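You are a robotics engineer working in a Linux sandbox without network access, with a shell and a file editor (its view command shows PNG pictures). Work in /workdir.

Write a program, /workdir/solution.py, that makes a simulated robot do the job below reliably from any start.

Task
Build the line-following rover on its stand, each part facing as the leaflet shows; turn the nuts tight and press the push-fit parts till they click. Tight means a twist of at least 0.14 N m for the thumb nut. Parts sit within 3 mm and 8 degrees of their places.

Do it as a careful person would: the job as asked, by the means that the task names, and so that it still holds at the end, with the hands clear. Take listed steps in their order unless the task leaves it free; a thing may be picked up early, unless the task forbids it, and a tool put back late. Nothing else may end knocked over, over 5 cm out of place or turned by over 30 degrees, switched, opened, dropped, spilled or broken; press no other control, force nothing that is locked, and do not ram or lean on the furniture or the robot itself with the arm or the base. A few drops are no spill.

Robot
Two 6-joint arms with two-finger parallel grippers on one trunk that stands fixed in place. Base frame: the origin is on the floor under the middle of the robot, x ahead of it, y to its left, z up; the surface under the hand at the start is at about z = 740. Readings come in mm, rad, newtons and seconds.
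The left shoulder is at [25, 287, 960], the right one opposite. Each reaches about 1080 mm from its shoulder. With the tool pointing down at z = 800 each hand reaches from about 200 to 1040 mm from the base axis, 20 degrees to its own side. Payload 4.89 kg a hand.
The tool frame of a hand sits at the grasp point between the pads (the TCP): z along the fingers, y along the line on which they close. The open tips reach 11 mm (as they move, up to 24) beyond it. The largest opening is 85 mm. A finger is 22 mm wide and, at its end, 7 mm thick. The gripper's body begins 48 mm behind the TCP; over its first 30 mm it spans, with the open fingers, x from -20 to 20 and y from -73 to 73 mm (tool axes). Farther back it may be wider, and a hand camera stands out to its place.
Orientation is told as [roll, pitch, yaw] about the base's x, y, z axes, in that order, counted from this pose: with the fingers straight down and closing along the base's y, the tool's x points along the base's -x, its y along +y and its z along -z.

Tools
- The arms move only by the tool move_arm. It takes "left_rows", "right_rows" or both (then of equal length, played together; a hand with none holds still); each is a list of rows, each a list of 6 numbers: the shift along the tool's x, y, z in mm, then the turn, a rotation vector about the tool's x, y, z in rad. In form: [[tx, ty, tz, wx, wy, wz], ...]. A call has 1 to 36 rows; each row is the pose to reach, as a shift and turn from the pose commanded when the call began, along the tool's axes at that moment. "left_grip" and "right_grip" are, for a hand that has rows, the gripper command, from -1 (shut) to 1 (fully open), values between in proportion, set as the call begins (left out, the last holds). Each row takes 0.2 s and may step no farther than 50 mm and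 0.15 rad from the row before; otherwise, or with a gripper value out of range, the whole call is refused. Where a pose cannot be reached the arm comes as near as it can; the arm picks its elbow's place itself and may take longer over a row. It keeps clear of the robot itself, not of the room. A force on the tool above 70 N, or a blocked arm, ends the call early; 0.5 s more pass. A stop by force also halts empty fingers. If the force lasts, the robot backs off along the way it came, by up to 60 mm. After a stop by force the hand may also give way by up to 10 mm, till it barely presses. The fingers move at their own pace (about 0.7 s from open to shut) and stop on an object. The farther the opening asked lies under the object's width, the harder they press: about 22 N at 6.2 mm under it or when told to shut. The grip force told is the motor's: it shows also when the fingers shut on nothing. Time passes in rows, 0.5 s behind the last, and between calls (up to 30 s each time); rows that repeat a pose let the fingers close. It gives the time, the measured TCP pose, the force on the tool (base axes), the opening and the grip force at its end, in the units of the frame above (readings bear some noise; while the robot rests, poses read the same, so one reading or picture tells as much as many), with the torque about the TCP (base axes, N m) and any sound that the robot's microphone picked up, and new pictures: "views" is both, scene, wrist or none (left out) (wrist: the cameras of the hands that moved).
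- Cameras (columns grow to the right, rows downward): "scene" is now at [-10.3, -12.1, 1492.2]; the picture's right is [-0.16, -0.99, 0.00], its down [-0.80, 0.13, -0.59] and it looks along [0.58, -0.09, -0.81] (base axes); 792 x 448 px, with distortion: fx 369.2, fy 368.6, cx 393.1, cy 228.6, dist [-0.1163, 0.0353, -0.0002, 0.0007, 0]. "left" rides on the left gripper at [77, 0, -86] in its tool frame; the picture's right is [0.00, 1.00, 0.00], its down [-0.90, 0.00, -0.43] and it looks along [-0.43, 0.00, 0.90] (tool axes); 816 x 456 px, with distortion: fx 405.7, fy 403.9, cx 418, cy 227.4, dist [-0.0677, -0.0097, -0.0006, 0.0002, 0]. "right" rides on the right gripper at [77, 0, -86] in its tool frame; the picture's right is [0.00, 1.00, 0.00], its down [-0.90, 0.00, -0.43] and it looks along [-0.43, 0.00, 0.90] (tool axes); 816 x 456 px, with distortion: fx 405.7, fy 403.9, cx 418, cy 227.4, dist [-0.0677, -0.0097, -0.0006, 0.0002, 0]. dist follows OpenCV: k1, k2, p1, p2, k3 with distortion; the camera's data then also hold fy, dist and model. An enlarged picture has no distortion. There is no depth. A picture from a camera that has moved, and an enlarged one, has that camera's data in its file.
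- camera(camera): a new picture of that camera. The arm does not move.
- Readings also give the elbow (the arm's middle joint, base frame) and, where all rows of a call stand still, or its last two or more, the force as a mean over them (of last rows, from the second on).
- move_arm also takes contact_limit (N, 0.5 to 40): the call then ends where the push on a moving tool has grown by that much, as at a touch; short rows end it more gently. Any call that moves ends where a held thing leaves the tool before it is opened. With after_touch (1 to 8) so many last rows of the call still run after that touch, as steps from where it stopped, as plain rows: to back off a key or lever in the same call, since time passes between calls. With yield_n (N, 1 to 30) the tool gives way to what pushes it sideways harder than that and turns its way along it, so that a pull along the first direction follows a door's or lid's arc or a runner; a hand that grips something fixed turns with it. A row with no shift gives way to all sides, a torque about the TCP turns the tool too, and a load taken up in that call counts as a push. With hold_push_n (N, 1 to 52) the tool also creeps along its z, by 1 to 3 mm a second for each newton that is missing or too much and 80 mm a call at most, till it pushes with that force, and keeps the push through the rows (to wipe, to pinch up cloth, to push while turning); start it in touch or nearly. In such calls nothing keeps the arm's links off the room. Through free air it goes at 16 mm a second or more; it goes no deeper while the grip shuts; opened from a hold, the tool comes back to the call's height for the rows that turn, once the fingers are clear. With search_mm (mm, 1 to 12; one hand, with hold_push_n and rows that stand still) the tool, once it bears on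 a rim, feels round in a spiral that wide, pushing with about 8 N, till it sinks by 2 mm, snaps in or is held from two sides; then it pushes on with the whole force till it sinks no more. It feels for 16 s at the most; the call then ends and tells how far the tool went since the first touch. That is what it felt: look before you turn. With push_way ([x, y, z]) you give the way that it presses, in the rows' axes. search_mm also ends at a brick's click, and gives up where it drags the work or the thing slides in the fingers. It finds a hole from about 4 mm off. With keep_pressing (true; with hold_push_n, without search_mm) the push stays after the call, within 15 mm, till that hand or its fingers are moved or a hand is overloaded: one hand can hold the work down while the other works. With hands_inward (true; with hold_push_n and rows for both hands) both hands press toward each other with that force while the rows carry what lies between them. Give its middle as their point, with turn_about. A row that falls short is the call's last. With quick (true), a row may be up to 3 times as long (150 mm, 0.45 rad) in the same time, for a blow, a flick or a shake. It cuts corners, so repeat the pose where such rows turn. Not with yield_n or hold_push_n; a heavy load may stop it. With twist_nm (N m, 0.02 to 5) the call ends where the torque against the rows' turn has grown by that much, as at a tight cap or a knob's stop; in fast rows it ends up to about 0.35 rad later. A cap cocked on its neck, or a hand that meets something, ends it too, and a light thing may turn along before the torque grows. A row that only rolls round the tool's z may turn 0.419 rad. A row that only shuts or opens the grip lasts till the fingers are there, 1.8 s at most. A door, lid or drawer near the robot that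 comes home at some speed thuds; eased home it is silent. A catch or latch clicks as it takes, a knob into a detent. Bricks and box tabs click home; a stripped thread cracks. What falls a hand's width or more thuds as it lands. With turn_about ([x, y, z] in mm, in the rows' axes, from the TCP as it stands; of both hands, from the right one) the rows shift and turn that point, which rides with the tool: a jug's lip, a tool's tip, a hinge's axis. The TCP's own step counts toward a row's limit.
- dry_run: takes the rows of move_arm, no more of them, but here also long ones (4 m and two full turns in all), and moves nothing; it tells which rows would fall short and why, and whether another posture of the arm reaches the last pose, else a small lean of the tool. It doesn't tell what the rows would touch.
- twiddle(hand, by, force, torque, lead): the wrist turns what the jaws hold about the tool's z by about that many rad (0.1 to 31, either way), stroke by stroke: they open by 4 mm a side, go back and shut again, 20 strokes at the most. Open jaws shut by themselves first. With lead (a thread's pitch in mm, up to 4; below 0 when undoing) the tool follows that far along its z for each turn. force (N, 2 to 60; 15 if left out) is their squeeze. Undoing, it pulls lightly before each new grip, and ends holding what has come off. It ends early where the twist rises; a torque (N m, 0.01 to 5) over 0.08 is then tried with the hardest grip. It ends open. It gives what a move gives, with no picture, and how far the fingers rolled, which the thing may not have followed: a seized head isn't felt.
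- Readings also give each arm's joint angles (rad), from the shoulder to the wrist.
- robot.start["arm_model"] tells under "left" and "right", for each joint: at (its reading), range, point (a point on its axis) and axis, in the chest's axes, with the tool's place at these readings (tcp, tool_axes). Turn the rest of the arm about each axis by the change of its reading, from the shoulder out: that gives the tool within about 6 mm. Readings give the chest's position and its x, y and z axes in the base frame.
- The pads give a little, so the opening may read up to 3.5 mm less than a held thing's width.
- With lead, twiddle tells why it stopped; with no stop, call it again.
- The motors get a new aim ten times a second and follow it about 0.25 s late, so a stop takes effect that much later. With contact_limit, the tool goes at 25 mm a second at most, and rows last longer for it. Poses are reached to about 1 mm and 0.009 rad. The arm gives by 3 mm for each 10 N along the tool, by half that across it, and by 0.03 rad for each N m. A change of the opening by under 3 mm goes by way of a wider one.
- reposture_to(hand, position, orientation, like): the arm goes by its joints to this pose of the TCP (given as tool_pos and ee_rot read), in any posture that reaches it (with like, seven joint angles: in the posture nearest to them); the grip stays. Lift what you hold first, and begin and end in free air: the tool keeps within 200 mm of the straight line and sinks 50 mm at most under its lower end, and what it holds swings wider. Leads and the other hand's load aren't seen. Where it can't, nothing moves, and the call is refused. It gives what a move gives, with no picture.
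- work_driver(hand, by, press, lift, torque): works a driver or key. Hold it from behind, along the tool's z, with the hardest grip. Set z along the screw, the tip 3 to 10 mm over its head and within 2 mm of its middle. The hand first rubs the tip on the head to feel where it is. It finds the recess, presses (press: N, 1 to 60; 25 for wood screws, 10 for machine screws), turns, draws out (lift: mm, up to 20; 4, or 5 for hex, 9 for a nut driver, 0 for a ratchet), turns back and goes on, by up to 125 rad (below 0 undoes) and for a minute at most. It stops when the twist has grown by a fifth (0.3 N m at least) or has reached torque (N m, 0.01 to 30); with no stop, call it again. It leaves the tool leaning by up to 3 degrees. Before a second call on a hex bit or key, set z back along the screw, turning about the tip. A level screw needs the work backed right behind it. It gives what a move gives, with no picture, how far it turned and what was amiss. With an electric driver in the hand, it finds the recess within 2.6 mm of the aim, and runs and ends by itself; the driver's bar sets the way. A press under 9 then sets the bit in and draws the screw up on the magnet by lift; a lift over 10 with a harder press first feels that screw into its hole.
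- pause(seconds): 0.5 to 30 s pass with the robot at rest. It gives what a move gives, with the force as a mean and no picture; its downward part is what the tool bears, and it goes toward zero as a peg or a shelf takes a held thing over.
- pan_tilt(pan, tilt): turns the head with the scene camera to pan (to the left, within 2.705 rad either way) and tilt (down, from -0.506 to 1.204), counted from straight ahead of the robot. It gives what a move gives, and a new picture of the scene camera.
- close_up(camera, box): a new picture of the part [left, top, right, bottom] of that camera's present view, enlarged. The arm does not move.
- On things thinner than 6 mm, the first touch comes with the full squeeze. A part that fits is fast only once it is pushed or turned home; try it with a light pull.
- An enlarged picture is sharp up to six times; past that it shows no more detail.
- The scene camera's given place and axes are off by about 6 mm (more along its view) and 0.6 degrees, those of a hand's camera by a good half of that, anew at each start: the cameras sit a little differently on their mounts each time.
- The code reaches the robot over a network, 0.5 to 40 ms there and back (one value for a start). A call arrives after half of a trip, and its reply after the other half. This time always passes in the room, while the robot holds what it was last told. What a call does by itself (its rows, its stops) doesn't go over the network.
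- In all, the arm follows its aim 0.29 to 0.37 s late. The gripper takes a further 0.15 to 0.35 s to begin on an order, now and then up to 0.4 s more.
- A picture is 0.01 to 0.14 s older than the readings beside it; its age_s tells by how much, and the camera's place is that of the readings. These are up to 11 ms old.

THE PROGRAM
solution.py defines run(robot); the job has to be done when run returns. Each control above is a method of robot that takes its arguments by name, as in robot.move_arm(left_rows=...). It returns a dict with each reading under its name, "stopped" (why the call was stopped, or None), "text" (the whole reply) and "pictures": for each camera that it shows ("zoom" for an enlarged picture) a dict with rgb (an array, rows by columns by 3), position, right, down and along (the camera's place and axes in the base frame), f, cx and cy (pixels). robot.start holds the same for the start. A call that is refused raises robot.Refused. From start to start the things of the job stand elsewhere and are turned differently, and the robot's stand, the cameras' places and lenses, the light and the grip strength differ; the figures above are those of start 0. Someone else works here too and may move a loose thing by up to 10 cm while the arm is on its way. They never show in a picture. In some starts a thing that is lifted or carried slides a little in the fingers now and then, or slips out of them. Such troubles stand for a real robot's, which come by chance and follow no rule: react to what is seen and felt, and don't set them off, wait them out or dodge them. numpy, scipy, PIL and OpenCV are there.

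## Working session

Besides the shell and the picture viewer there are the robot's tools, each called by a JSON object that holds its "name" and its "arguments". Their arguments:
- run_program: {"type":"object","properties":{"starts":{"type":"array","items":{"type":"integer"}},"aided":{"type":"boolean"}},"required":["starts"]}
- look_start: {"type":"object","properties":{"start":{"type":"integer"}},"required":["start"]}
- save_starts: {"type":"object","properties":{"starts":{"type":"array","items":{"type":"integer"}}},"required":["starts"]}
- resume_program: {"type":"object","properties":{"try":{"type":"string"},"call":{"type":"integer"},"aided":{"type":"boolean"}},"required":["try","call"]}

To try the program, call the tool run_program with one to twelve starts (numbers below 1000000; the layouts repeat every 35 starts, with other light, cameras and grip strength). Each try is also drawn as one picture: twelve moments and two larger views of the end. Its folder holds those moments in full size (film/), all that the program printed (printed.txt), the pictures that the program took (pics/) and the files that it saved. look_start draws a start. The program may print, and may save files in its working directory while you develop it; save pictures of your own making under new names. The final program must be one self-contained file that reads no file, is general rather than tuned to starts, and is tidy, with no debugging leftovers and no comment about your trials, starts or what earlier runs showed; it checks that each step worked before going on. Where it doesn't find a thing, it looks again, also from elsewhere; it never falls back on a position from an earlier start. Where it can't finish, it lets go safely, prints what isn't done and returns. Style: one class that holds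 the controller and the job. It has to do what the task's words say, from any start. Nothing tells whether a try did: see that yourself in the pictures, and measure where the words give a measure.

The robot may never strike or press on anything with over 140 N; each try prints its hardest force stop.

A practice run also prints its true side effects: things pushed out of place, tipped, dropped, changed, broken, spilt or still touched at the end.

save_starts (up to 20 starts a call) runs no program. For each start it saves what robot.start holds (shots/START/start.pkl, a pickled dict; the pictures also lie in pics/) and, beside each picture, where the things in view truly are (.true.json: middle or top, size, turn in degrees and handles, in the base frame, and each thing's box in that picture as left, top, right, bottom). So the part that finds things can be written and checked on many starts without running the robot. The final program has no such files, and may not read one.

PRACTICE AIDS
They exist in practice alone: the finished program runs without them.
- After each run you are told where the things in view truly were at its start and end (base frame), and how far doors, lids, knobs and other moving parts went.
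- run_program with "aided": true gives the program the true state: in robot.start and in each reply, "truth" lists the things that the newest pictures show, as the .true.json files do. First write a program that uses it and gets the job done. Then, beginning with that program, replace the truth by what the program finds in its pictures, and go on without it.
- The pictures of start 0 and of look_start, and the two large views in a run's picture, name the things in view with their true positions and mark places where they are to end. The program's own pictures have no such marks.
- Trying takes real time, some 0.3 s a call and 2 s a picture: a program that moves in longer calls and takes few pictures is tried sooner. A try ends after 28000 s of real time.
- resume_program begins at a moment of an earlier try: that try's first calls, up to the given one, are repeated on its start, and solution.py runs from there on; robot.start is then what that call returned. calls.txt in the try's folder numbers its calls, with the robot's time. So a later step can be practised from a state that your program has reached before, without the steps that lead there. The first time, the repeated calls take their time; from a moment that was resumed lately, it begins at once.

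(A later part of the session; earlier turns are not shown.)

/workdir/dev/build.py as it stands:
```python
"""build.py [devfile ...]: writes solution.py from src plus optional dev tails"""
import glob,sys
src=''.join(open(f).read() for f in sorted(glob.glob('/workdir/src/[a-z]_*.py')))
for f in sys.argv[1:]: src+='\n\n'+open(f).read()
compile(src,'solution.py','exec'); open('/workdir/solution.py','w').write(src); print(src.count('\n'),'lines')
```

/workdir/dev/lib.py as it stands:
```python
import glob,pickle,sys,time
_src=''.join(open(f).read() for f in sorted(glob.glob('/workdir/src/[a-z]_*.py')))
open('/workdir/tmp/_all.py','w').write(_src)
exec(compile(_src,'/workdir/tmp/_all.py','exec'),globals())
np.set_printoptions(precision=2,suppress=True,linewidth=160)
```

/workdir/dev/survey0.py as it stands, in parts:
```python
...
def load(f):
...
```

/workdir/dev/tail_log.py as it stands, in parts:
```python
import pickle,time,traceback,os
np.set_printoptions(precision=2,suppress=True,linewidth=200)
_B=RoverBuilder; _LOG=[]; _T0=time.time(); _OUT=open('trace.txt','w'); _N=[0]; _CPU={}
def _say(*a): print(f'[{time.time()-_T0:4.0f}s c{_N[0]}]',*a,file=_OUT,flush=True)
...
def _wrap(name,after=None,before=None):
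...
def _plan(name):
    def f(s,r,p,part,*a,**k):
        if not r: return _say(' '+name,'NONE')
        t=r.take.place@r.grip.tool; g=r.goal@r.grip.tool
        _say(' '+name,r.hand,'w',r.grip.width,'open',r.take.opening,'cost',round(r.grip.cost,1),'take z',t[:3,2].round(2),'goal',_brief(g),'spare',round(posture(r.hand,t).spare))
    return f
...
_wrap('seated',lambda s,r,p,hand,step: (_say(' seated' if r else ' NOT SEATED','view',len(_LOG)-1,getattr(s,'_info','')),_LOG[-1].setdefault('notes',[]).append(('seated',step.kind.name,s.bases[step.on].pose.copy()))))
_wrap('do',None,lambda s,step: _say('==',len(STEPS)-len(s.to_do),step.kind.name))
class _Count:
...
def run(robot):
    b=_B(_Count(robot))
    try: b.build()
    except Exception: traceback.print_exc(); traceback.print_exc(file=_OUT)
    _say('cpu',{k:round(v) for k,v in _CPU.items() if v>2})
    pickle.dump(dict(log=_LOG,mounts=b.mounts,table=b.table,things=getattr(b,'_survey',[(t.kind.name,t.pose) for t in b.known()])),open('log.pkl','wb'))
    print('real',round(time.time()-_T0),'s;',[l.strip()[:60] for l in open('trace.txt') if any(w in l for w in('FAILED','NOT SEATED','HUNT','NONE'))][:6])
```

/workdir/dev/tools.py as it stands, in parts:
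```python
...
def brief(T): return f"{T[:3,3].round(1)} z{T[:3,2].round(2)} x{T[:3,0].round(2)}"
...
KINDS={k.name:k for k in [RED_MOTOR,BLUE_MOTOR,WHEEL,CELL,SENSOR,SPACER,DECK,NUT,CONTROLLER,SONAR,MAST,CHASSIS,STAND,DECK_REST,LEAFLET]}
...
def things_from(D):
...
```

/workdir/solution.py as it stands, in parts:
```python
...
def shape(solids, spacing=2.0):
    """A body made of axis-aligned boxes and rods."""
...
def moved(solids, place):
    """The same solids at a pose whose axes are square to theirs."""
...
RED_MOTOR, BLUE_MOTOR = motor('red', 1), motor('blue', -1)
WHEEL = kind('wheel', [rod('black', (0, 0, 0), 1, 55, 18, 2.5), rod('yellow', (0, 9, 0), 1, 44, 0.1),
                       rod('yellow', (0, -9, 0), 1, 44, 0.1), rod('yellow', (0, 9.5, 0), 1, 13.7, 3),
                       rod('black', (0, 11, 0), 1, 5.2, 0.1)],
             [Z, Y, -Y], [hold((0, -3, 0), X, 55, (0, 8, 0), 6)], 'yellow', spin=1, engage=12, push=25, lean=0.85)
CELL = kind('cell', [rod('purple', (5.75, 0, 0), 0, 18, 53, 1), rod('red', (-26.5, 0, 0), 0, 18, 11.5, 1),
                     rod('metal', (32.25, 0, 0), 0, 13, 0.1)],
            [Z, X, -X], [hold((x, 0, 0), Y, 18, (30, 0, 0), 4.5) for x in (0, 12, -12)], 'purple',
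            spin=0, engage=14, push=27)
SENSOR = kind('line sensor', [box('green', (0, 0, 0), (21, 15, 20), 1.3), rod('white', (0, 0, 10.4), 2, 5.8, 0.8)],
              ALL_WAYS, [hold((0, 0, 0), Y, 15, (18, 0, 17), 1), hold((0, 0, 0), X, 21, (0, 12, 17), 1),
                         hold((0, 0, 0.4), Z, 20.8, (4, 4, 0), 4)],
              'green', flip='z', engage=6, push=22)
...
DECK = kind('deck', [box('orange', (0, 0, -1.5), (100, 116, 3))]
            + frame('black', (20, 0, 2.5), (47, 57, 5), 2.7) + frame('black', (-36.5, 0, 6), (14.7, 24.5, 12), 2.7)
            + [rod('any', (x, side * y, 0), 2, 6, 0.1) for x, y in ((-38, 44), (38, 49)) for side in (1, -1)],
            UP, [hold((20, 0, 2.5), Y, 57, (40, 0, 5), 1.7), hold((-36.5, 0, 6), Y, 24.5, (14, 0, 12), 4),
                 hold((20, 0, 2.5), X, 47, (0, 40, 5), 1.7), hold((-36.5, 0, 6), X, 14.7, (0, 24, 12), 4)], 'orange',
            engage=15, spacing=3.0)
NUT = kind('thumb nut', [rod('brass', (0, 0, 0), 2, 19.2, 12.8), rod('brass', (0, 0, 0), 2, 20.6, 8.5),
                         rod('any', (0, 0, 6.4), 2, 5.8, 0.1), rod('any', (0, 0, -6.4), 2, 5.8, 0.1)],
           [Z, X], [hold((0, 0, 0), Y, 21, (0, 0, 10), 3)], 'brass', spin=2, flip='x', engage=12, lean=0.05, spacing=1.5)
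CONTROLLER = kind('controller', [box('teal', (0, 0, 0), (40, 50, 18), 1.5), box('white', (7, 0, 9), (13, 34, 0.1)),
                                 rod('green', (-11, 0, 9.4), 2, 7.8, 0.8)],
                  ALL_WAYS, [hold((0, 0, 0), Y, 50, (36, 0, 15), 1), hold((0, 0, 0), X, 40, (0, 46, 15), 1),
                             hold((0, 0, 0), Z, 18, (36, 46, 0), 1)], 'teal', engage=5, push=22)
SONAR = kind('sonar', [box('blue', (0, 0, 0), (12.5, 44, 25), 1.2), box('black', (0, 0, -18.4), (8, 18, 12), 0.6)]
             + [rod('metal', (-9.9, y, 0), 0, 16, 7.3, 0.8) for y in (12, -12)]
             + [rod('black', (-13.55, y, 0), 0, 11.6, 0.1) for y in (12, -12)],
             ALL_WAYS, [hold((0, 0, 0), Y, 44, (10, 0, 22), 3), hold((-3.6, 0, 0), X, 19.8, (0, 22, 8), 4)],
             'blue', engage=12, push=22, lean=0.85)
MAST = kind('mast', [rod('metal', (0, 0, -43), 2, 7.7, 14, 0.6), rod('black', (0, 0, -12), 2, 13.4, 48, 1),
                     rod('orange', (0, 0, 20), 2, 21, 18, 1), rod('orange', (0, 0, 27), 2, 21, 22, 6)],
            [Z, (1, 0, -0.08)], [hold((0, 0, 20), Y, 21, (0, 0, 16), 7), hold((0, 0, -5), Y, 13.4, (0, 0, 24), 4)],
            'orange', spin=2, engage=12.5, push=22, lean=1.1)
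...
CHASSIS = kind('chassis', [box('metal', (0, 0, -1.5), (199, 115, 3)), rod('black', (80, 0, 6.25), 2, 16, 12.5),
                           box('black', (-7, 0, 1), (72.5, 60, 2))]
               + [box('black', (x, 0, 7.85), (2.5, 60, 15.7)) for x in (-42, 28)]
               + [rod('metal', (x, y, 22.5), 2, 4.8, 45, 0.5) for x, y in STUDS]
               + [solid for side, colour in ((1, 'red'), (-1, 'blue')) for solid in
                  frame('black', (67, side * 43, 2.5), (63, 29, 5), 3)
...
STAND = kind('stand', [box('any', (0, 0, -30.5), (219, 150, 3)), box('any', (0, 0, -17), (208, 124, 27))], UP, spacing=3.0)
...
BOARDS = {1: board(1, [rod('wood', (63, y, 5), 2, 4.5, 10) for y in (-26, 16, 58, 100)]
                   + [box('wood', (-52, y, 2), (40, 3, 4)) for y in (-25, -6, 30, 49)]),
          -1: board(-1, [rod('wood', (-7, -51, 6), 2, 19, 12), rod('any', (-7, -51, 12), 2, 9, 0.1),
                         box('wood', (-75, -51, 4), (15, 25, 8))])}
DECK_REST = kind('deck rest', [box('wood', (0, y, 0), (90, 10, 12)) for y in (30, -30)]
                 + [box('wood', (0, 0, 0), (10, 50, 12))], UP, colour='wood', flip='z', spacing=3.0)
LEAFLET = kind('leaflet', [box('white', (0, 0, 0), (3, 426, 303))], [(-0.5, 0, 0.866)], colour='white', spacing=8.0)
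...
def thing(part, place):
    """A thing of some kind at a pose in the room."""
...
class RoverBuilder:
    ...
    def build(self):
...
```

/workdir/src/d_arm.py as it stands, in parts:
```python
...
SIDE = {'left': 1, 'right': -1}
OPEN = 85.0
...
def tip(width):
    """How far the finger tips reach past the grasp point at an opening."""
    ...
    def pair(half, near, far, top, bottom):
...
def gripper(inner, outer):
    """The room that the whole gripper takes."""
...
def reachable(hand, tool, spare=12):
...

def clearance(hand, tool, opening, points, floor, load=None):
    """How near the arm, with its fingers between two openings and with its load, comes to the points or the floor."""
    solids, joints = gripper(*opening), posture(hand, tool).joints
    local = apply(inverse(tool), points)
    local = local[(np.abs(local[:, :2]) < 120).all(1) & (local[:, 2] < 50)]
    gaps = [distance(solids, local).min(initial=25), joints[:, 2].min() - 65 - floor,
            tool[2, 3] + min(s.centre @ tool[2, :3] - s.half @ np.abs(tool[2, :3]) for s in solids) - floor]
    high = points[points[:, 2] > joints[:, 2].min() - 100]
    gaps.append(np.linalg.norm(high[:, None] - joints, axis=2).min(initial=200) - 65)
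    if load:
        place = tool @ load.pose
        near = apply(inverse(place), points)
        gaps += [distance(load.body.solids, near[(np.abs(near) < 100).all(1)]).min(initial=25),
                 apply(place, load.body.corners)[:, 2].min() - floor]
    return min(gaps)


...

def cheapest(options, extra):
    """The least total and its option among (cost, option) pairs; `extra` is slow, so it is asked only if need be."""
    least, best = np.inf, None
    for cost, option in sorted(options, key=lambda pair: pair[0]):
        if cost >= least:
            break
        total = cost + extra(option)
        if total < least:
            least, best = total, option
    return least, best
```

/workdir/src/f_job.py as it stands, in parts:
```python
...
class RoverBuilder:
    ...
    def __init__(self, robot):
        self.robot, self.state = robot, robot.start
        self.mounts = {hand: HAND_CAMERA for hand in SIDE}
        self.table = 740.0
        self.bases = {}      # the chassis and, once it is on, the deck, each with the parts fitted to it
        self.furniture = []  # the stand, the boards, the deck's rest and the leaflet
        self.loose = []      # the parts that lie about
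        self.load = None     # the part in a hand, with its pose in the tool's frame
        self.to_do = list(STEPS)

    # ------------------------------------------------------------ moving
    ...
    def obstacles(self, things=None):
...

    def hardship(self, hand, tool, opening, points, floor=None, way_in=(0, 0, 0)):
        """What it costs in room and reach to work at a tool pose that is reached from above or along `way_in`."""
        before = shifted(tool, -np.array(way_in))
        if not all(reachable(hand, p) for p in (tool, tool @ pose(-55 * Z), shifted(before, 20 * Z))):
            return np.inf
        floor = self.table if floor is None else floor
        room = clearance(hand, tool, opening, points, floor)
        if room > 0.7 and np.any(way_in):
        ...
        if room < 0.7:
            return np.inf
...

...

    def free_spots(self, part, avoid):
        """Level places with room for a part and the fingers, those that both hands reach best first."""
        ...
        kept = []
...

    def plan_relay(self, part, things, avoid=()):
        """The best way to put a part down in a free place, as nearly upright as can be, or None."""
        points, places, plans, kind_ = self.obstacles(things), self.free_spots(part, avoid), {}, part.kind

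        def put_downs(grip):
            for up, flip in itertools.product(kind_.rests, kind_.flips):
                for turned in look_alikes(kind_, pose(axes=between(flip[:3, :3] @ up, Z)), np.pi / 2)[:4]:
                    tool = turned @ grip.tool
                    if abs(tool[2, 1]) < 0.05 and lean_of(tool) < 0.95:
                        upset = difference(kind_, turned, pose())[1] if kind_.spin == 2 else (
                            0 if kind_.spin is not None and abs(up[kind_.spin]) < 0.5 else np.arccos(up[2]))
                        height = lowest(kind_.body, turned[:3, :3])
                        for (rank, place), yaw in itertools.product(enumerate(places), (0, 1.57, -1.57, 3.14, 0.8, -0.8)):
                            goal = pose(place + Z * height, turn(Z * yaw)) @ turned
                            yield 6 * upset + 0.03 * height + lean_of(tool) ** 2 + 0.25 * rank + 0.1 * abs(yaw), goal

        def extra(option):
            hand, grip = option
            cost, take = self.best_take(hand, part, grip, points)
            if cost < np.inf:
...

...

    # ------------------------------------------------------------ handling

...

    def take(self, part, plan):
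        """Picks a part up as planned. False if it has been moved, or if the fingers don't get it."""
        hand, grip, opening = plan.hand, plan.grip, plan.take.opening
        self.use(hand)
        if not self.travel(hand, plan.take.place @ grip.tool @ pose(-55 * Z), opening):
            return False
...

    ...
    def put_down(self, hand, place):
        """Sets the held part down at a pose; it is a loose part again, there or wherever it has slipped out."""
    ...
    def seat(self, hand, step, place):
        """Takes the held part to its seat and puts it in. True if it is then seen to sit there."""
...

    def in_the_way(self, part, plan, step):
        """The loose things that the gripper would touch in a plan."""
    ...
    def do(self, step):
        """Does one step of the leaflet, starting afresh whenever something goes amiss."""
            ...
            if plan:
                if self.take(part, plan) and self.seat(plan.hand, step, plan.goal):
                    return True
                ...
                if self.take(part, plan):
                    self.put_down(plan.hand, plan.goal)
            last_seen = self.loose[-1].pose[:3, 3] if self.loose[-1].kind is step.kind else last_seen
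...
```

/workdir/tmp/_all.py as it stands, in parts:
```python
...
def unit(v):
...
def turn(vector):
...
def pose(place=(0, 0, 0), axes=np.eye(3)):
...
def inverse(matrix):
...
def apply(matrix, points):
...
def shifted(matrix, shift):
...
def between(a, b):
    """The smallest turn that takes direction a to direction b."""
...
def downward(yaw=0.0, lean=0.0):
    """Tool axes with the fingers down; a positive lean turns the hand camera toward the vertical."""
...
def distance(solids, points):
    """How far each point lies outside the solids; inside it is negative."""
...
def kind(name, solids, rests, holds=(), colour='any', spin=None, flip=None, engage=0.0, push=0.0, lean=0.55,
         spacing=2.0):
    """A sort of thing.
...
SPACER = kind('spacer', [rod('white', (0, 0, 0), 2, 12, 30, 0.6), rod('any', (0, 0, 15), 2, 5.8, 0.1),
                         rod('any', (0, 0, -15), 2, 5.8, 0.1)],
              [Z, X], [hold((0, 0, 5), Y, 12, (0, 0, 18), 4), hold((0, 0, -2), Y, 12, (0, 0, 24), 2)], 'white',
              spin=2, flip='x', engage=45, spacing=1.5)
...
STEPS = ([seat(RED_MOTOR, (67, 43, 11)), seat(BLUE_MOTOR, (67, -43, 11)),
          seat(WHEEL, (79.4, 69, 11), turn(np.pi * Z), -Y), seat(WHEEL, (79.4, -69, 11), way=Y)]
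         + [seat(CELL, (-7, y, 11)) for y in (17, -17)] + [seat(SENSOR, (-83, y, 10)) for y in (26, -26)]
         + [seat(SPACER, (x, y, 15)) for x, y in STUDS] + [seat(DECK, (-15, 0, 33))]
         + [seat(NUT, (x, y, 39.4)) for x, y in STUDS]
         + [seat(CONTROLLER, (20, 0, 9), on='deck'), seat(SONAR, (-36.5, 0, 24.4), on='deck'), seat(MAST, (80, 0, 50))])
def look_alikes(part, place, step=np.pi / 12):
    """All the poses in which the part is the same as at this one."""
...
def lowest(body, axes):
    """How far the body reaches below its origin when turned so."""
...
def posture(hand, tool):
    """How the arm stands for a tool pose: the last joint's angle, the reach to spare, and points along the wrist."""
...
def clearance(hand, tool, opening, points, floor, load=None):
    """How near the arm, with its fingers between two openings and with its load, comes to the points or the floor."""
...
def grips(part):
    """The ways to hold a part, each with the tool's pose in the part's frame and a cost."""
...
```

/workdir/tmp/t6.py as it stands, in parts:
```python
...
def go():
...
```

```bash
cd /workdir; cat > tmp/t7.py <<'EOF'
exec(open('/workdir/dev/tools.py').read())
import time
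D=pickle.load(open('runs/010_start0/log.pkl','rb'))
TH=things_from(D)
for t in TH: print(t.kind.name,brief(t.pose),len(t.body.skin))
for k in KINDS.values():
    if k.holds:
        t=time.time(); g=grips(k); print(k.name,len(g),round(time.time()-t,2))
T=pose((500,100,800),downward(0.3,0.2))
t=time.time()
for _ in range(200): posture('left',T)
print('posture',(time.time()-t)/200*1e3)
P=np.concatenate([apply(t.pose,t.body.skin) for t in TH]); P=P[P[:,2]>742]; print(len(P))
t=time.time()
for _ in range(50): clearance('left',T,(20,30),P,740)
print('clear',(time.time()-t)/50*1e3)
t=time.time()
for _ in range(50): look_alikes(SPACER,T)
print('alikes',(time.time()-t)/50*1e3)
EOF
timeout 100 python tmp/t7.py; cat runs/010_start0/trace.txt | tail -5; ls runs; ls runs/010_start0; nproc
```

```text
chassis [585.  -10.1 774.3] z[-0.  0.  1.] x[1. 0. 0.] 7558
leaflet [836.4 -95.2 872.9] z[0.51 0.03 0.86] x[ 0.86  0.09 -0.51] 2254
stand [585.  -10.1 774.3] z[-0.  0.  1.] x[1. 0. 0.] 7856
board [535.7 235.1 749.8] z[ 0. -0.  1.] x[ 1.  0. -0.] 7454
board [ 533.2 -255.   742.9] z[-0. -0.  1.] x[1. 0. 0.] 7212
deck rest [765.1 215.3 747.9] z[-0. -0.  1.] x[ 1.   -0.03  0.  ] 1008
deck [840.9 284.3 753.5] z[0.14 0.02 0.99] x[ 0.98  0.16 -0.14] 2588
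controller [ 459.1 -125.8  753.1] z[-0.01 -0.01  1.  ] x[1.   0.   0.01] 1364
red motor [399.8 141.3 753.3] z[-1.   -0.03  0.09] x[ 0.04 -1.    0.04] 1522
blue motor [ 493.8 -304.   755.8] z[-0.05 -0.08  1.  ] x[ 0.03 -1.   -0.08] 1522
sonar [ 480.3 -448.8  758.6] z[-0.    0.03  1.  ] x[ 0.22  0.97 -0.03] 1440
wheel [ 588.3 -166.6  771.5] z[0.09 0.03 1.  ] x[-1.    0.    0.09] 2906
wheel [590.4 146.6 779.1] z[-0.05 -0.05  1.  ] x[1.   0.01 0.05] 2906
cell [645.2 245.8 760.4] z[-0.26  0.12  0.96] x[-0.48 -0.88 -0.02] 1144
cell [426.5  -1.5 748.5] z[-0.   -0.02  1.  ] x[0.9  0.43 0.01] 1144
mast [ 450.5 -369.3  791.2] z[0.01 0.01 1.  ] x[ 0.96  0.27 -0.01] 1568
line sensor [436.9 294.5 761.5] z[-0.03  0.03  1.  ] x[-0.38  0.92 -0.04] 424
line sensor [394.5 -92.7 747.6] z[-0.    0.21  0.98] x[ 0.97  0.23 -0.04] 424
thumb nut [ 675.6 -316.7  740.6] z[0.05 0.42 0.91] x[ 1.    0.01 -0.06] 1070
thumb nut [ 666.8 -149.5  741.5] z[ 0.18 -0.02  0.98] x[ 0.98  0.   -0.18] 1070
thumb nut [ 410.8 -287.   741.2] z[ 0.21 -0.14  0.97] x[ 0.98  0.09 -0.2 ] 1070
thumb nut [ 553.  -357.1  750. ] z[-0.06 -0.05  1.  ] x[1.   0.   0.07] 1070
spacer [451.4 332.9 765.5] z[-0.01  0.01  1.  ] x[0.99 0.15 0.01] 646
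spacer [534.9 487.  760.3] z[-0.09 -0.99 -0.04] x[ 0.05 -0.05  1.  ] 646
spacer [451.5 494.5 754.4] z[ 0.09 -0.99  0.14] x[0.01 0.14 0.99] 646
spacer [576.6 400.1 743.3] z[-1.   -0.03  0.07] x[ 0.08 -0.3   0.95] 646
red motor 1152 0.29
blue motor 1152 0.29
wheel 208 0.06
cell 702 0.14
line sensor 668 0.13
spacer 428 0.12
deck 1032 0.28
thumb nut 148 0.06
controller 840 0.21
sonar 544 0.09
mast 502 0.12
posture 0.1878070831298828
50632
clear 12.947368621826172
alikes 1.1744976043701172
002_start1
003_start1
004_start1
005_start1
006_start0
006_start2
006_start3
006_start4
006_start5
006_start6
006_start7
006_start8
007_start1
008_start1
009_start0
010_start0
calls.txt
film
film.png
log.pkl
pics
printed.txt
solution.py
2cat: runs/010_start0/trace.txt: No such file or directory
```

```bash
cd /workdir; python - <<'EOF'
s=open('src/d_arm.py').read()
a=s.index('def clearance('); b=s.index('def cheapest(')
s=s[:a]+'''def nearest(solids, place, points, most):
    """How near the points come to some solids at a pose, up to `most`."""
    local = (points - place[:3, 3]) @ place[:3, :3]
    x, y, z = local.T
    for solid in solids:
        (a, b, c), (da, db, dc) = solid.centre, solid.half + max(most, 0)
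        slab = np.nonzero(np.abs(z - c) < dc)[0]
        close = slab[(np.abs(x[slab] - a) < da) & (np.abs(y[slab] - b) < db)]
        if len(close):
            most = min(most, distance([solid], local[close]).min())
    return most


def clearance(hand, tool, opening, points, floor, load=None, most=25):
    """How near the arm, with its fingers between two openings and with its load, comes to the points or the floor."""
    solids, joints = gripper(*opening), posture(hand, tool).joints
    bottom = tool[2, 3] + min(s.centre @ tool[2, :3] - s.half @ np.abs(tool[2, :3]) for s in solids)
    wrist_bottom = joints[:, 2].min() - 65
    most = min(most, bottom - floor, wrist_bottom - floor)
    if load:
        place = tool @ load.pose
        load_bottom = apply(place, load.body.corners)[:, 2].min()
        most = nearest(load.body.solids, place, points[points[:, 2] > load_bottom - most], min(most, load_bottom - floor))
    high = points[points[:, 2] > wrist_bottom - most]
    most = min(most, np.linalg.norm(high[:, None] - joints, axis=2).min(initial=200) - 65)
    return nearest(solids, tool, points[points[:, 2] > bottom - most], most)


def grips(part):
    """The ways to hold a part that keep the gripper off it, each with the tool's pose in the part's frame and a cost."""
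    found = []
    for rank, way in enumerate(part.holds):
        for sign, angle, less in itertools.product((1, -1), np.arange(24) * np.pi / 12, (0, 1.5, 3, 5, 7, 9)):
            across, depth = sign * way.across, way.depth - less
            along = turn(across * angle) @ np.roll(way.across, 1)
            axes = np.c_[np.cross(across, along), across, along]
            touch = way.touch @ axes
            bite = np.minimum(depth - touch[:, 2], 11 - np.abs(touch[:, 0])).max()
            tool = pose(way.centre + along * (depth - tip(way.width)), axes)
            if bite >= 2 and nearest(gripper(way.width + 2, way.width + 8), tool, part.body.skin, 1) > 0.4:
                found.append(Record(tool=tool, width=way.width, cost=0.3 * rank + 0.15 * less + 0.5 * max(4 - bite, 0)))
    return found


def lean_of(tool):
    """How far the fingers point away from straight down."""
    return np.arccos(np.clip(-tool[..., 2, 2], -1, 1))


def slope_of(tool):
    """How far the line of closing is from level."""
    return np.abs(tool[..., 2, 1])


'''+s[b:]
open('src/d_arm.py','w').write(s)

s=open('src/f_job.py').read()
a=s.index('    def hardship('); b=s.index('    def free_spots(')
s=s[:a]+'''    def hardship(self, hand, tool, opening, points, way_in=(0, 0, 0)):
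        """What it costs in room and reach to work at a tool pose that is reached from above or along `way_in`."""
        before = shifted(tool, -np.array(way_in))
        if not all(reachable(hand, p) for p in (tool, tool @ pose(-55 * Z), shifted(before, 20 * Z))):
            return np.inf
        room = clearance(hand, tool, opening, points, self.table, most=4)
        if room > 0.7 and np.any(way_in):
            room = clearance(hand, before, opening, points, self.table, most=room)
        if room < 0.7:
            return np.inf
        stance = posture(hand, tool)
        return (3 * (1 - room / 4) ** 2 + max(1 - stance.spare / 70, 0) + max(abs(stance.roll) - 2.2, 0)
                + 0.001 * np.hypot(*(tool[:2, 3] - (60, SIDE[hand] * 420))))

    def plan(self, part, things, goals, way_in=(0, 0, 0), play=4.5):
        """The best way to take a loose part from among some things and bring it to one of its goals, or None.

        `goals` gives for a grip the (cost, pose) pairs of where the part may go.
        """
        if part.kind.name not in self.grips:
            self.grips[part.kind.name] = grips(part.kind)
        places, points, options = np.array(look_alikes(part.kind, part.pose)), self.obstacles(things), []
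        for grip in self.grips[part.kind.name]:
            tools = places @ grip.tool
            costs = 1.5 * lean_of(tools) ** 2 + 2 * slope_of(tools)
            takes = [(costs[i] + more, (places[i], min(grip.width + spread, OPEN)))
                     for i in np.nonzero((lean_of(tools) < 1.1) & (slope_of(tools) < 0.55))[0]
                     for spread, more in ((13, 0), (7, 0.6), (4, 1.8))]
            ends = takes and goals(grip)
            if ends:
                least = sum(min(cost for cost, _ in pairs) for pairs in (takes, ends))
                options += [(grip.cost + least, Record(hand=hand, grip=grip, takes=takes, ends=ends, least=least))
                            for hand in SIDE]

        def extra(plan):
            hand, grip = plan.hand, plan.grip
            cost, take = cheapest(plan.takes, lambda take: self.hardship(
                hand, take[0] @ grip.tool, (grip.width, take[1]), points))
            if take is None:
                return np.inf
            plan.place, plan.opening = take
            more, plan.goal = cheapest(plan.ends, lambda goal: self.hardship(
                hand, goal @ grip.tool, (grip.width, grip.width + play), points, way_in))
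            return cost + more - plan.least

        return cheapest(options, extra, patience=60)[1]

    def plan_seating(self, part, step, things):
        """The best way to carry a part straight to its seat, or None."""
        base = self.bases[step.on].pose
        seats = base @ np.array(look_alikes(step.kind, step.pose))

        def goals(grip):
            tools = seats @ grip.tool
            outward = (unit((tools - self.chassis)[:, :3, 3] * (1, 1, 0)) * tools[:, :3, 0]).sum(1)
            costs = 3 * lean_of(tools) + 0.15 * (1 + outward)
            return [(costs[i], seats[i]) for i in np.nonzero((lean_of(tools) < step.kind.lean) & (slope_of(tools) < 0.05))[0]]

        return self.plan(part, things, goals, base[:3, :3] @ step.way * (step.kind.engage + 6))

'''+s[b:]
a=s.index('    def plan_relay('); b=s.index('    # ------------------------------------------------------------ handling')
s=s[:a]+'''    def plan_relay(self, part, things, avoid=()):
        """The best way to put a part down in a free place, as nearly upright as can be, or None."""
        stands = [pose(place + 3 * Z, turn(Z * yaw)) for place in self.free_spots(part, avoid)
                  for yaw in (0, np.pi / 2, -np.pi / 2, np.pi)]
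        rests = []
        for up in part.kind.rests:
            axes = between(up, Z)
            upset, height = np.arccos(up[2]), lowest(part.body, axes)
            rests += [(6 * upset + 0.03 * height, place) for place in look_alikes(part.kind, pose(height * Z, axes), np.pi / 4)]

        def goals(grip):
            fit = [(cost + lean_of(tool) ** 2, place) for cost, place in rests
                   if slope_of(tool := place @ grip.tool) < 0.05 and lean_of(tool) < 0.95]
            return [(cost + 0.06 * rank, stand @ place) for cost, place in sorted(fit, key=lambda pair: pair[0])[:2]
                    for rank, stand in enumerate(stands)]

        return self.plan(part, things, goals, play=10)

'''+s[b:]
s=s.replace("        self.to_do = list(STEPS)\n","        self.grips = {}      # for each kind of part, the ways to hold it\n        self.to_do = list(STEPS)\n")
s=s.replace("plan.take.opening","plan.opening").replace("plan.take.place","plan.place")
a=s.index('    def in_the_way('); b=s.index('    def do(')
s=s[:a]+s[b:]
s=s.replace("self.seat(plan.hand, step, plan.goal)","self.seat(plan.hand, step, inverse(self.bases[step.on].pose) @ plan.goal)")
s=s.replace("self.put_down(plan.hand, plan.goal)","self.put_down(plan.hand, shifted(plan.goal, -3 * Z))")
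open('src/f_job.py','w').write(s)

s=open('src/d_arm.py').read()
a=s.index('def cheapest(')
s=s[:a]+'''def cheapest(options, extra, patience=8):
    """The least total and its option among (cost, option) pairs.

    `extra` is slow, so it is asked only if need be, and only `patience` more times once an option works.
    """
    least, best = np.inf, None
    for cost, option in sorted(options, key=lambda pair: pair[0]):
        patience -= best is not None
        if cost >= least or patience < 0:
            break
        total = cost + extra(option)
        if total < least:
            least, best = total, option
    return least, best
'''
open('src/d_arm.py','w').write(s)
s=open('dev/tail_log.py').read()
s=s.replace("r.take.place","r.place").replace("r.take.opening","r.opening")
open('dev/tail_log.py','w').write(s)
s=open('tmp/t6.py').read()
s=s.replace("plan.take.place","plan.place").replace("plan.take.opening","plan.opening")
open('tmp/t6.py','w').write(s)
EOF
timeout 300 python -u tmp/t6.py runs/010_start0 2>&1 | cut -c1-190
```

```text
red motor relay 3.0 right 55 68 1.3 [ 0.64 -0.   -0.77] [ 503.  -226.8  776.4] z[ 0.    0.71 -0.71] x[0.   0.71 0.71]
blue motor seat 2.1 right 21 34 0.4 [ 0.05  0.08 -1.  ] [645.1 -52.9 808.1] z[ 0.  0. -1.] x[-1. -0. -0.]
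wheel seat 1.9 right 55 68 0.0 [ 0.   -0.29 -0.96] [664.1  65.7 796.3] z[ 0.   -0.26 -0.97] x[ 0.   -0.97  0.26]
wheel seat 1.0 left 55 68 0.0 [-0.    0.3  -0.95] [664.6 -85.4 796.3] z[-0.    0.26 -0.97] x[-0.    0.97  0.26]
cell seat 2.2 left 18 31 0.0 [ 0.01  0.02 -1.  ] [577.9   6.9 802.7] z[ 0.  0. -1.] x[-1. -0. -0.]
cell seat 1.5 right 18 31 0.7 [ 0.01  0.   -1.  ] [578.  -27.1 804.2] z[ 0.  0. -1.] x[-1. -0. -0.]
line sensor seat 1.5 left 15 28 0.0 [ 0.03 -0.03 -1.  ] [501.9  15.6 805.3] z[ 0.  0. -1.] x[-1. -0. -0.]
line sensor seat 2.2 right 21 34 0.3 [ 0.   -0.21 -0.98] [502.  -36.4 805.1] z[ 0. -0. -1.] x[-0.  1. -0.]
spacer seat 5.6 left 12 25 0.0 [ 0.01 -0.01 -1.  ] [531.8  33.7 812.4] z[-0.  0. -1.] x[ 0. -1. -0.]
spacer seat 3.3 left 12 25 0.0 [-0.08 -0.84 -0.54] [539.3 -47.1 809.6] z[-0.35 -0.35 -0.87] x[ 0.61  0.61 -0.5 ]
spacer seat 4.4 left 12 25 0.4 [-0.07  0.78 -0.62] [596.1  38.9 812.2] z[ 0.5   0.   -0.87] x[-0.87 -0.   -0.5 ]
spacer relay 24.2 left 12 25 1.4 [-0.76 -0.02 -0.66] [453.3 134.2 779.7] z[ 0.5   0.5  -0.71] x[-0.5  -0.5  -0.71]
deck seat 2.3 left 57 70 0.0 [-0.14 -0.02 -0.99] [590.  -10.1 825.1] z[ 0.  0. -1.] x[-1. -0. -0.]
thumb nut seat 3.4 right 21 34 0.2 [-0.05 -0.42 -0.91] [531.8  33.7 834. ] z[-0.  0. -1.] x[ 0.71 -0.7  -0.  ]
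thumb nut seat 6.5 right 21 34 0.4 [-0.18  0.02 -0.98] [532.1 -54.3 835.5] z[ 0. -0. -1.] x[-0.  1. -0.]
thumb nut seat 8.3 right 21 34 1.2 [-0.21  0.14 -0.97] [607.8  39.  837.5] z[-0.  0. -1.] x[-0.5  -0.87  0.  ]
thumb nut seat 2.3 right 21 34 0.0 [ 0.06  0.05 -1.  ] [608.1 -59.  832.5] z[-0. -0. -1.] x[-0.5   0.86 -0.  ]
controller seat 1.8 right 50 63 0.0 [ 0.01  0.01 -1.  ] [590.  -10.1 833.7] z[ 0.  0. -1.] x[-1. -0. -0.]
sonar seat 1.2 right 44 57 0.0 [ 0.   -0.03 -1.  ] [533.5 -10.3 848.2] z[ 0.  0. -1.] x[-1. -0. -0.]
mast seat 3.0 right 21 34 0.0 [-0.01 -0.01 -1.  ] [665.   -9.9 859.1] z[ 0.  0. -1.] x[-1. -0. -0.]
Mon Dec 21 17:32:26 2026    /tmp/prof

         20259930 function calls (20249223 primitive calls) in 88.566 seconds

   Ordered by: cumulative time
   List reduced from 217 to 14 due to restriction <14>

   ncalls  tottime  percall  cumtime  percall filename:lineno(function)
        1    0.000    0.000   88.586   88.586 {built-in method builtins.exec}
        1    0.000    0.000   88.586   88.586 <string>:1(<module>)
        1    0.017    0.017   88.586   88.586 /workdir/tmp/t6.py:10(go)
       22    0.584    0.027   81.526    3.706 /workdir/tmp/_all.py:1252(plan)
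  2137/22    0.109    0.000   69.989    3.181 /workdir/tmp/_all.py:509(cheapest)
     1490    0.018    0.000   69.978    0.047 /workdir/tmp/_all.py:1272(extra)
    24490    0.926    0.000   69.478    0.003 /workdir/tmp/_all.py:1238(hardship)
       20    0.018    0.001   63.348    3.167 /workdir/tmp/_all.py:1285(plan_seating)
    22244    0.301    0.000   57.416    0.003 /workdir/tmp/_all.py:1274(<lambda>)
     9153   14.898    0.002   48.446    0.005 /workdir/tmp/_all.py:468(clearance)
    16529   23.415    0.001   28.964    0.002 /workdir/tmp/_all.py:455(nearest)
    54766    5.572    0.000   21.868    0.000 /workdir/tmp/_all.py:416(posture)
        2    0.014    0.007   18.350    9.175 /workdir/tmp/_all.py:1315(plan_relay)
    28267    0.058    0.000   16.937    0.001 {built-in method builtins.all}
```

```bash
cd /workdir; python - <<'EOF'
s=open('dev/tail_log.py').read()
s=s.replace("""_wrap('do',None,lambda s,step: _say('==',len(STEPS)-len(s.to_do),step.kind.name))""",
"""_KINDS={k.name:k for k in [RED_MOTOR,BLUE_MOTOR,WHEEL,CELL,SENSOR,SPACER,DECK,NUT,CONTROLLER,SONAR,MAST,CHASSIS,STAND,DECK_REST,LEAFLET]}
_KINDS.update({'b1':BOARDS[1],'b-1':BOARDS[-1]}); _NAME={id(k):n for n,k in _KINDS.items()}
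_STATES={}
def _pack(t): return (_NAME[id(t.kind)],t.pose.tolist())
def _do(s,step):
    n=len(STEPS)-len(s.to_do); _say('==',n,step.kind.name)
    _STATES[n]=dict(call=_N[0],n=n,table=s.table,mounts={h:m.tolist() for h,m in s.mounts.items()},bases={k:_pack(t) for k,t in s.bases.items()},furniture=[_pack(t) for t in s.furniture],loose=[_pack(t) for t in s.loose])
    json.dump(_STATES,open('states.json','w'))
_wrap('do',None,_do)
def _restore(s,S):
    up=lambda p: thing(_KINDS[p[0]],np.array(p[1]))
    s.table=S['table']; s.mounts={h:np.array(m) for h,m in S['mounts'].items()}; s.bases={k:up(p) for k,p in S['bases'].items()}
    s.furniture=[up(p) for p in S['furniture']]; s.loose=[up(p) for p in S['loose']]; s.to_do=list(STEPS[S['n']:]); _N[0]=S['call']
    for st in STEPS[:S['n']]:
        if st.kind is not DECK:
            base=s.bases[st.on]; base.body=shape(base.body.solids+moved(st.kind.body.solids,st.pose),base.body.spacing)
    s.to_do_all=s.to_do""")
s=s.replace("import pickle,time,traceback,os","import pickle,time,traceback,os,json\n_RESUME=None; _UNTIL=99")
s=s.replace("""    b=_B(_Count(robot))
""","""    b=_B(_Count(robot))
    if _RESUME:
        _restore(b,_RESUME); b.survey=lambda: None
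        if 'left_tool_pos' not in b.state: b.state=robot.pause(seconds=0.5)
    _real_do=b.do
    b.do=lambda step: len(STEPS)-len(b.to_do)<_UNTIL and _real_do(step)
""")
open('dev/tail_log.py','w').write(s)
open('dev/build.py','w').write('''"""build.py [log [RUN STEP [UNTIL]] | devfile ...]: writes solution.py from src plus optional dev tails"""
import glob,sys,json
src=''.join(open(f).read() for f in sorted(glob.glob('/workdir/src/[a-z]_*.py')))
a=sys.argv[1:]
if a[:1]==['log']:
    src+='\\n\\n'+open('/workdir/dev/tail_log.py').read()
    if len(a)==2: src+=f'\\n_UNTIL={a[1]}\\n'
    if len(a)>2:
        run=glob.glob(f'/workdir/runs/{a[1]}*')[0]; S=json.load(open(run+'/states.json'))[a[2]]
        src+=f'\\n_RESUME={S!r}\\n'; print('resume',run.split('/')[-1],'call',S['call'])
        if len(a)>3: src+=f'_UNTIL={a[3]}\\n'
else:
    for f in a: src+='\\n\\n'+open(f).read()
compile(src,'solution.py','exec'); open('/workdir/solution.py','w').write(src); print(src.count('\\n'),'lines')
''')
EOF
python dev/build.py log; head -5 runs/010_start0/calls.txt | cut -c1-150
```

```text
1624 lines
1 3.1 s move_arm
2 5.6 s move_arm
3 6.7 s pan_tilt
4 6.8 s close_up
5 10.7 s pan_tilt
```

{"name": "run_program", "arguments": {"starts": [0]}}

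```text
start 0: the program ran to its end; ended at 865 s after 376 calls; force stops 0; side effects: rover chassis tipped; rover chassis on the floor; picture: runs/011_start0/film.png
truly, at the start (base frame, mm): long spacer middle [440.0, 47.0, 755.0], turned -31.0 degrees; long spacer middle [716.0, 307.0, 755.0], turned 11.0 degrees; long spacer middle [451.0, 333.0, 763.0], turned 57.0 degrees; long spacer middle [437.0, 86.0, 755.0], turned 141.0 degrees; top deck middle [841.0, 284.0, 755.0], turned -81.0 degrees; gear motor middle [400.0, 141.0, 750.0], turned -52.0 degrees; rover wheel middle [590.0, 145.0, 776.0], turned -174.0 degrees; line sensor middle [436.0, 295.0, 758.0], turned -158.0 degrees; gear motor middle [495.0, -305.0, 759.0], turned -179.0 degrees; rover wheel middle [590.0, -165.0, 776.0], turned -175.0 degrees; line sensor middle [397.0, -91.0, 750.0], turned -79.0 degrees; battery cell middle [644.0, 245.0, 757.0], turned 152.0 degrees; battery cell middle [426.0, 0.0, 749.0], turned -65.0 degrees; thumb nut middle [669.0, -150.0, 746.0], turned -95.0 degrees; thumb nut middle [555.0, -357.0, 754.0], turned 36.0 degrees; thumb nut middle [677.0, -315.0, 746.0], turned -126.0 degrees
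truly, at the end (base frame, mm): long spacer middle [440.0, 47.0, 755.0], turned -31.0 degrees; long spacer middle [716.0, 307.0, 755.0], turned 11.0 degrees; long spacer middle [451.0, 333.0, 763.0], turned 57.0 degrees; long spacer middle [437.0, 86.0, 755.0], turned 141.0 degrees; top deck middle [841.0, 284.0, 755.0], turned -81.0 degrees; gear motor middle [508.0, -159.0, 759.0], turned 97.0 degrees; rover wheel middle [590.0, 145.0, 776.0], turned -174.0 degrees; line sensor middle [436.0, 295.0, 758.0], turned -158.0 degrees; gear motor middle [496.0, -306.0, 759.0], turned -178.0 degrees; rover wheel middle [590.0, -165.0, 776.0], turned -2.0 degrees; line sensor middle [397.0, -91.0, 750.0], turned -79.0 degrees; battery cell middle [644.0, 245.0, 757.0], turned 152.0 degrees; battery cell middle [426.0, 0.0, 749.0], turned -65.0 degrees; thumb nut middle [669.0, -150.0, 746.0], turned -95.0 degrees; thumb nut middle [555.0, -357.0, 754.0], turned 36.0 degrees; thumb nut middle [677.0, -315.0, 746.0], turned -126.0 degrees
Not done: red motor, blue motor, wheel, wheel, cell, cell, line sensor, line sensor, spacer, spacer, spacer, spacer, deck, thumb nut, thumb nut, thumb nut, thumb nut, controller, sonar, mast
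real 1068 s; ['[ 252s c75]  plan NONE', '[ 359s c119]  NOT SEATED view 37', '[ 406s c140]  INSERT FAILED d [2.59 0.12 3.3 ] w 21.1', '[ 437s c149]  INSERT FAILED d [1.74 4.74 4.94] w 20.7', '[ 475s c158]  INSERT FAILED d [0.75 4.07 4.79] w 20.7', '[ 554s c185]  INSERT FAILED d [-2.65  5.07  2.95] w 20.7']
```

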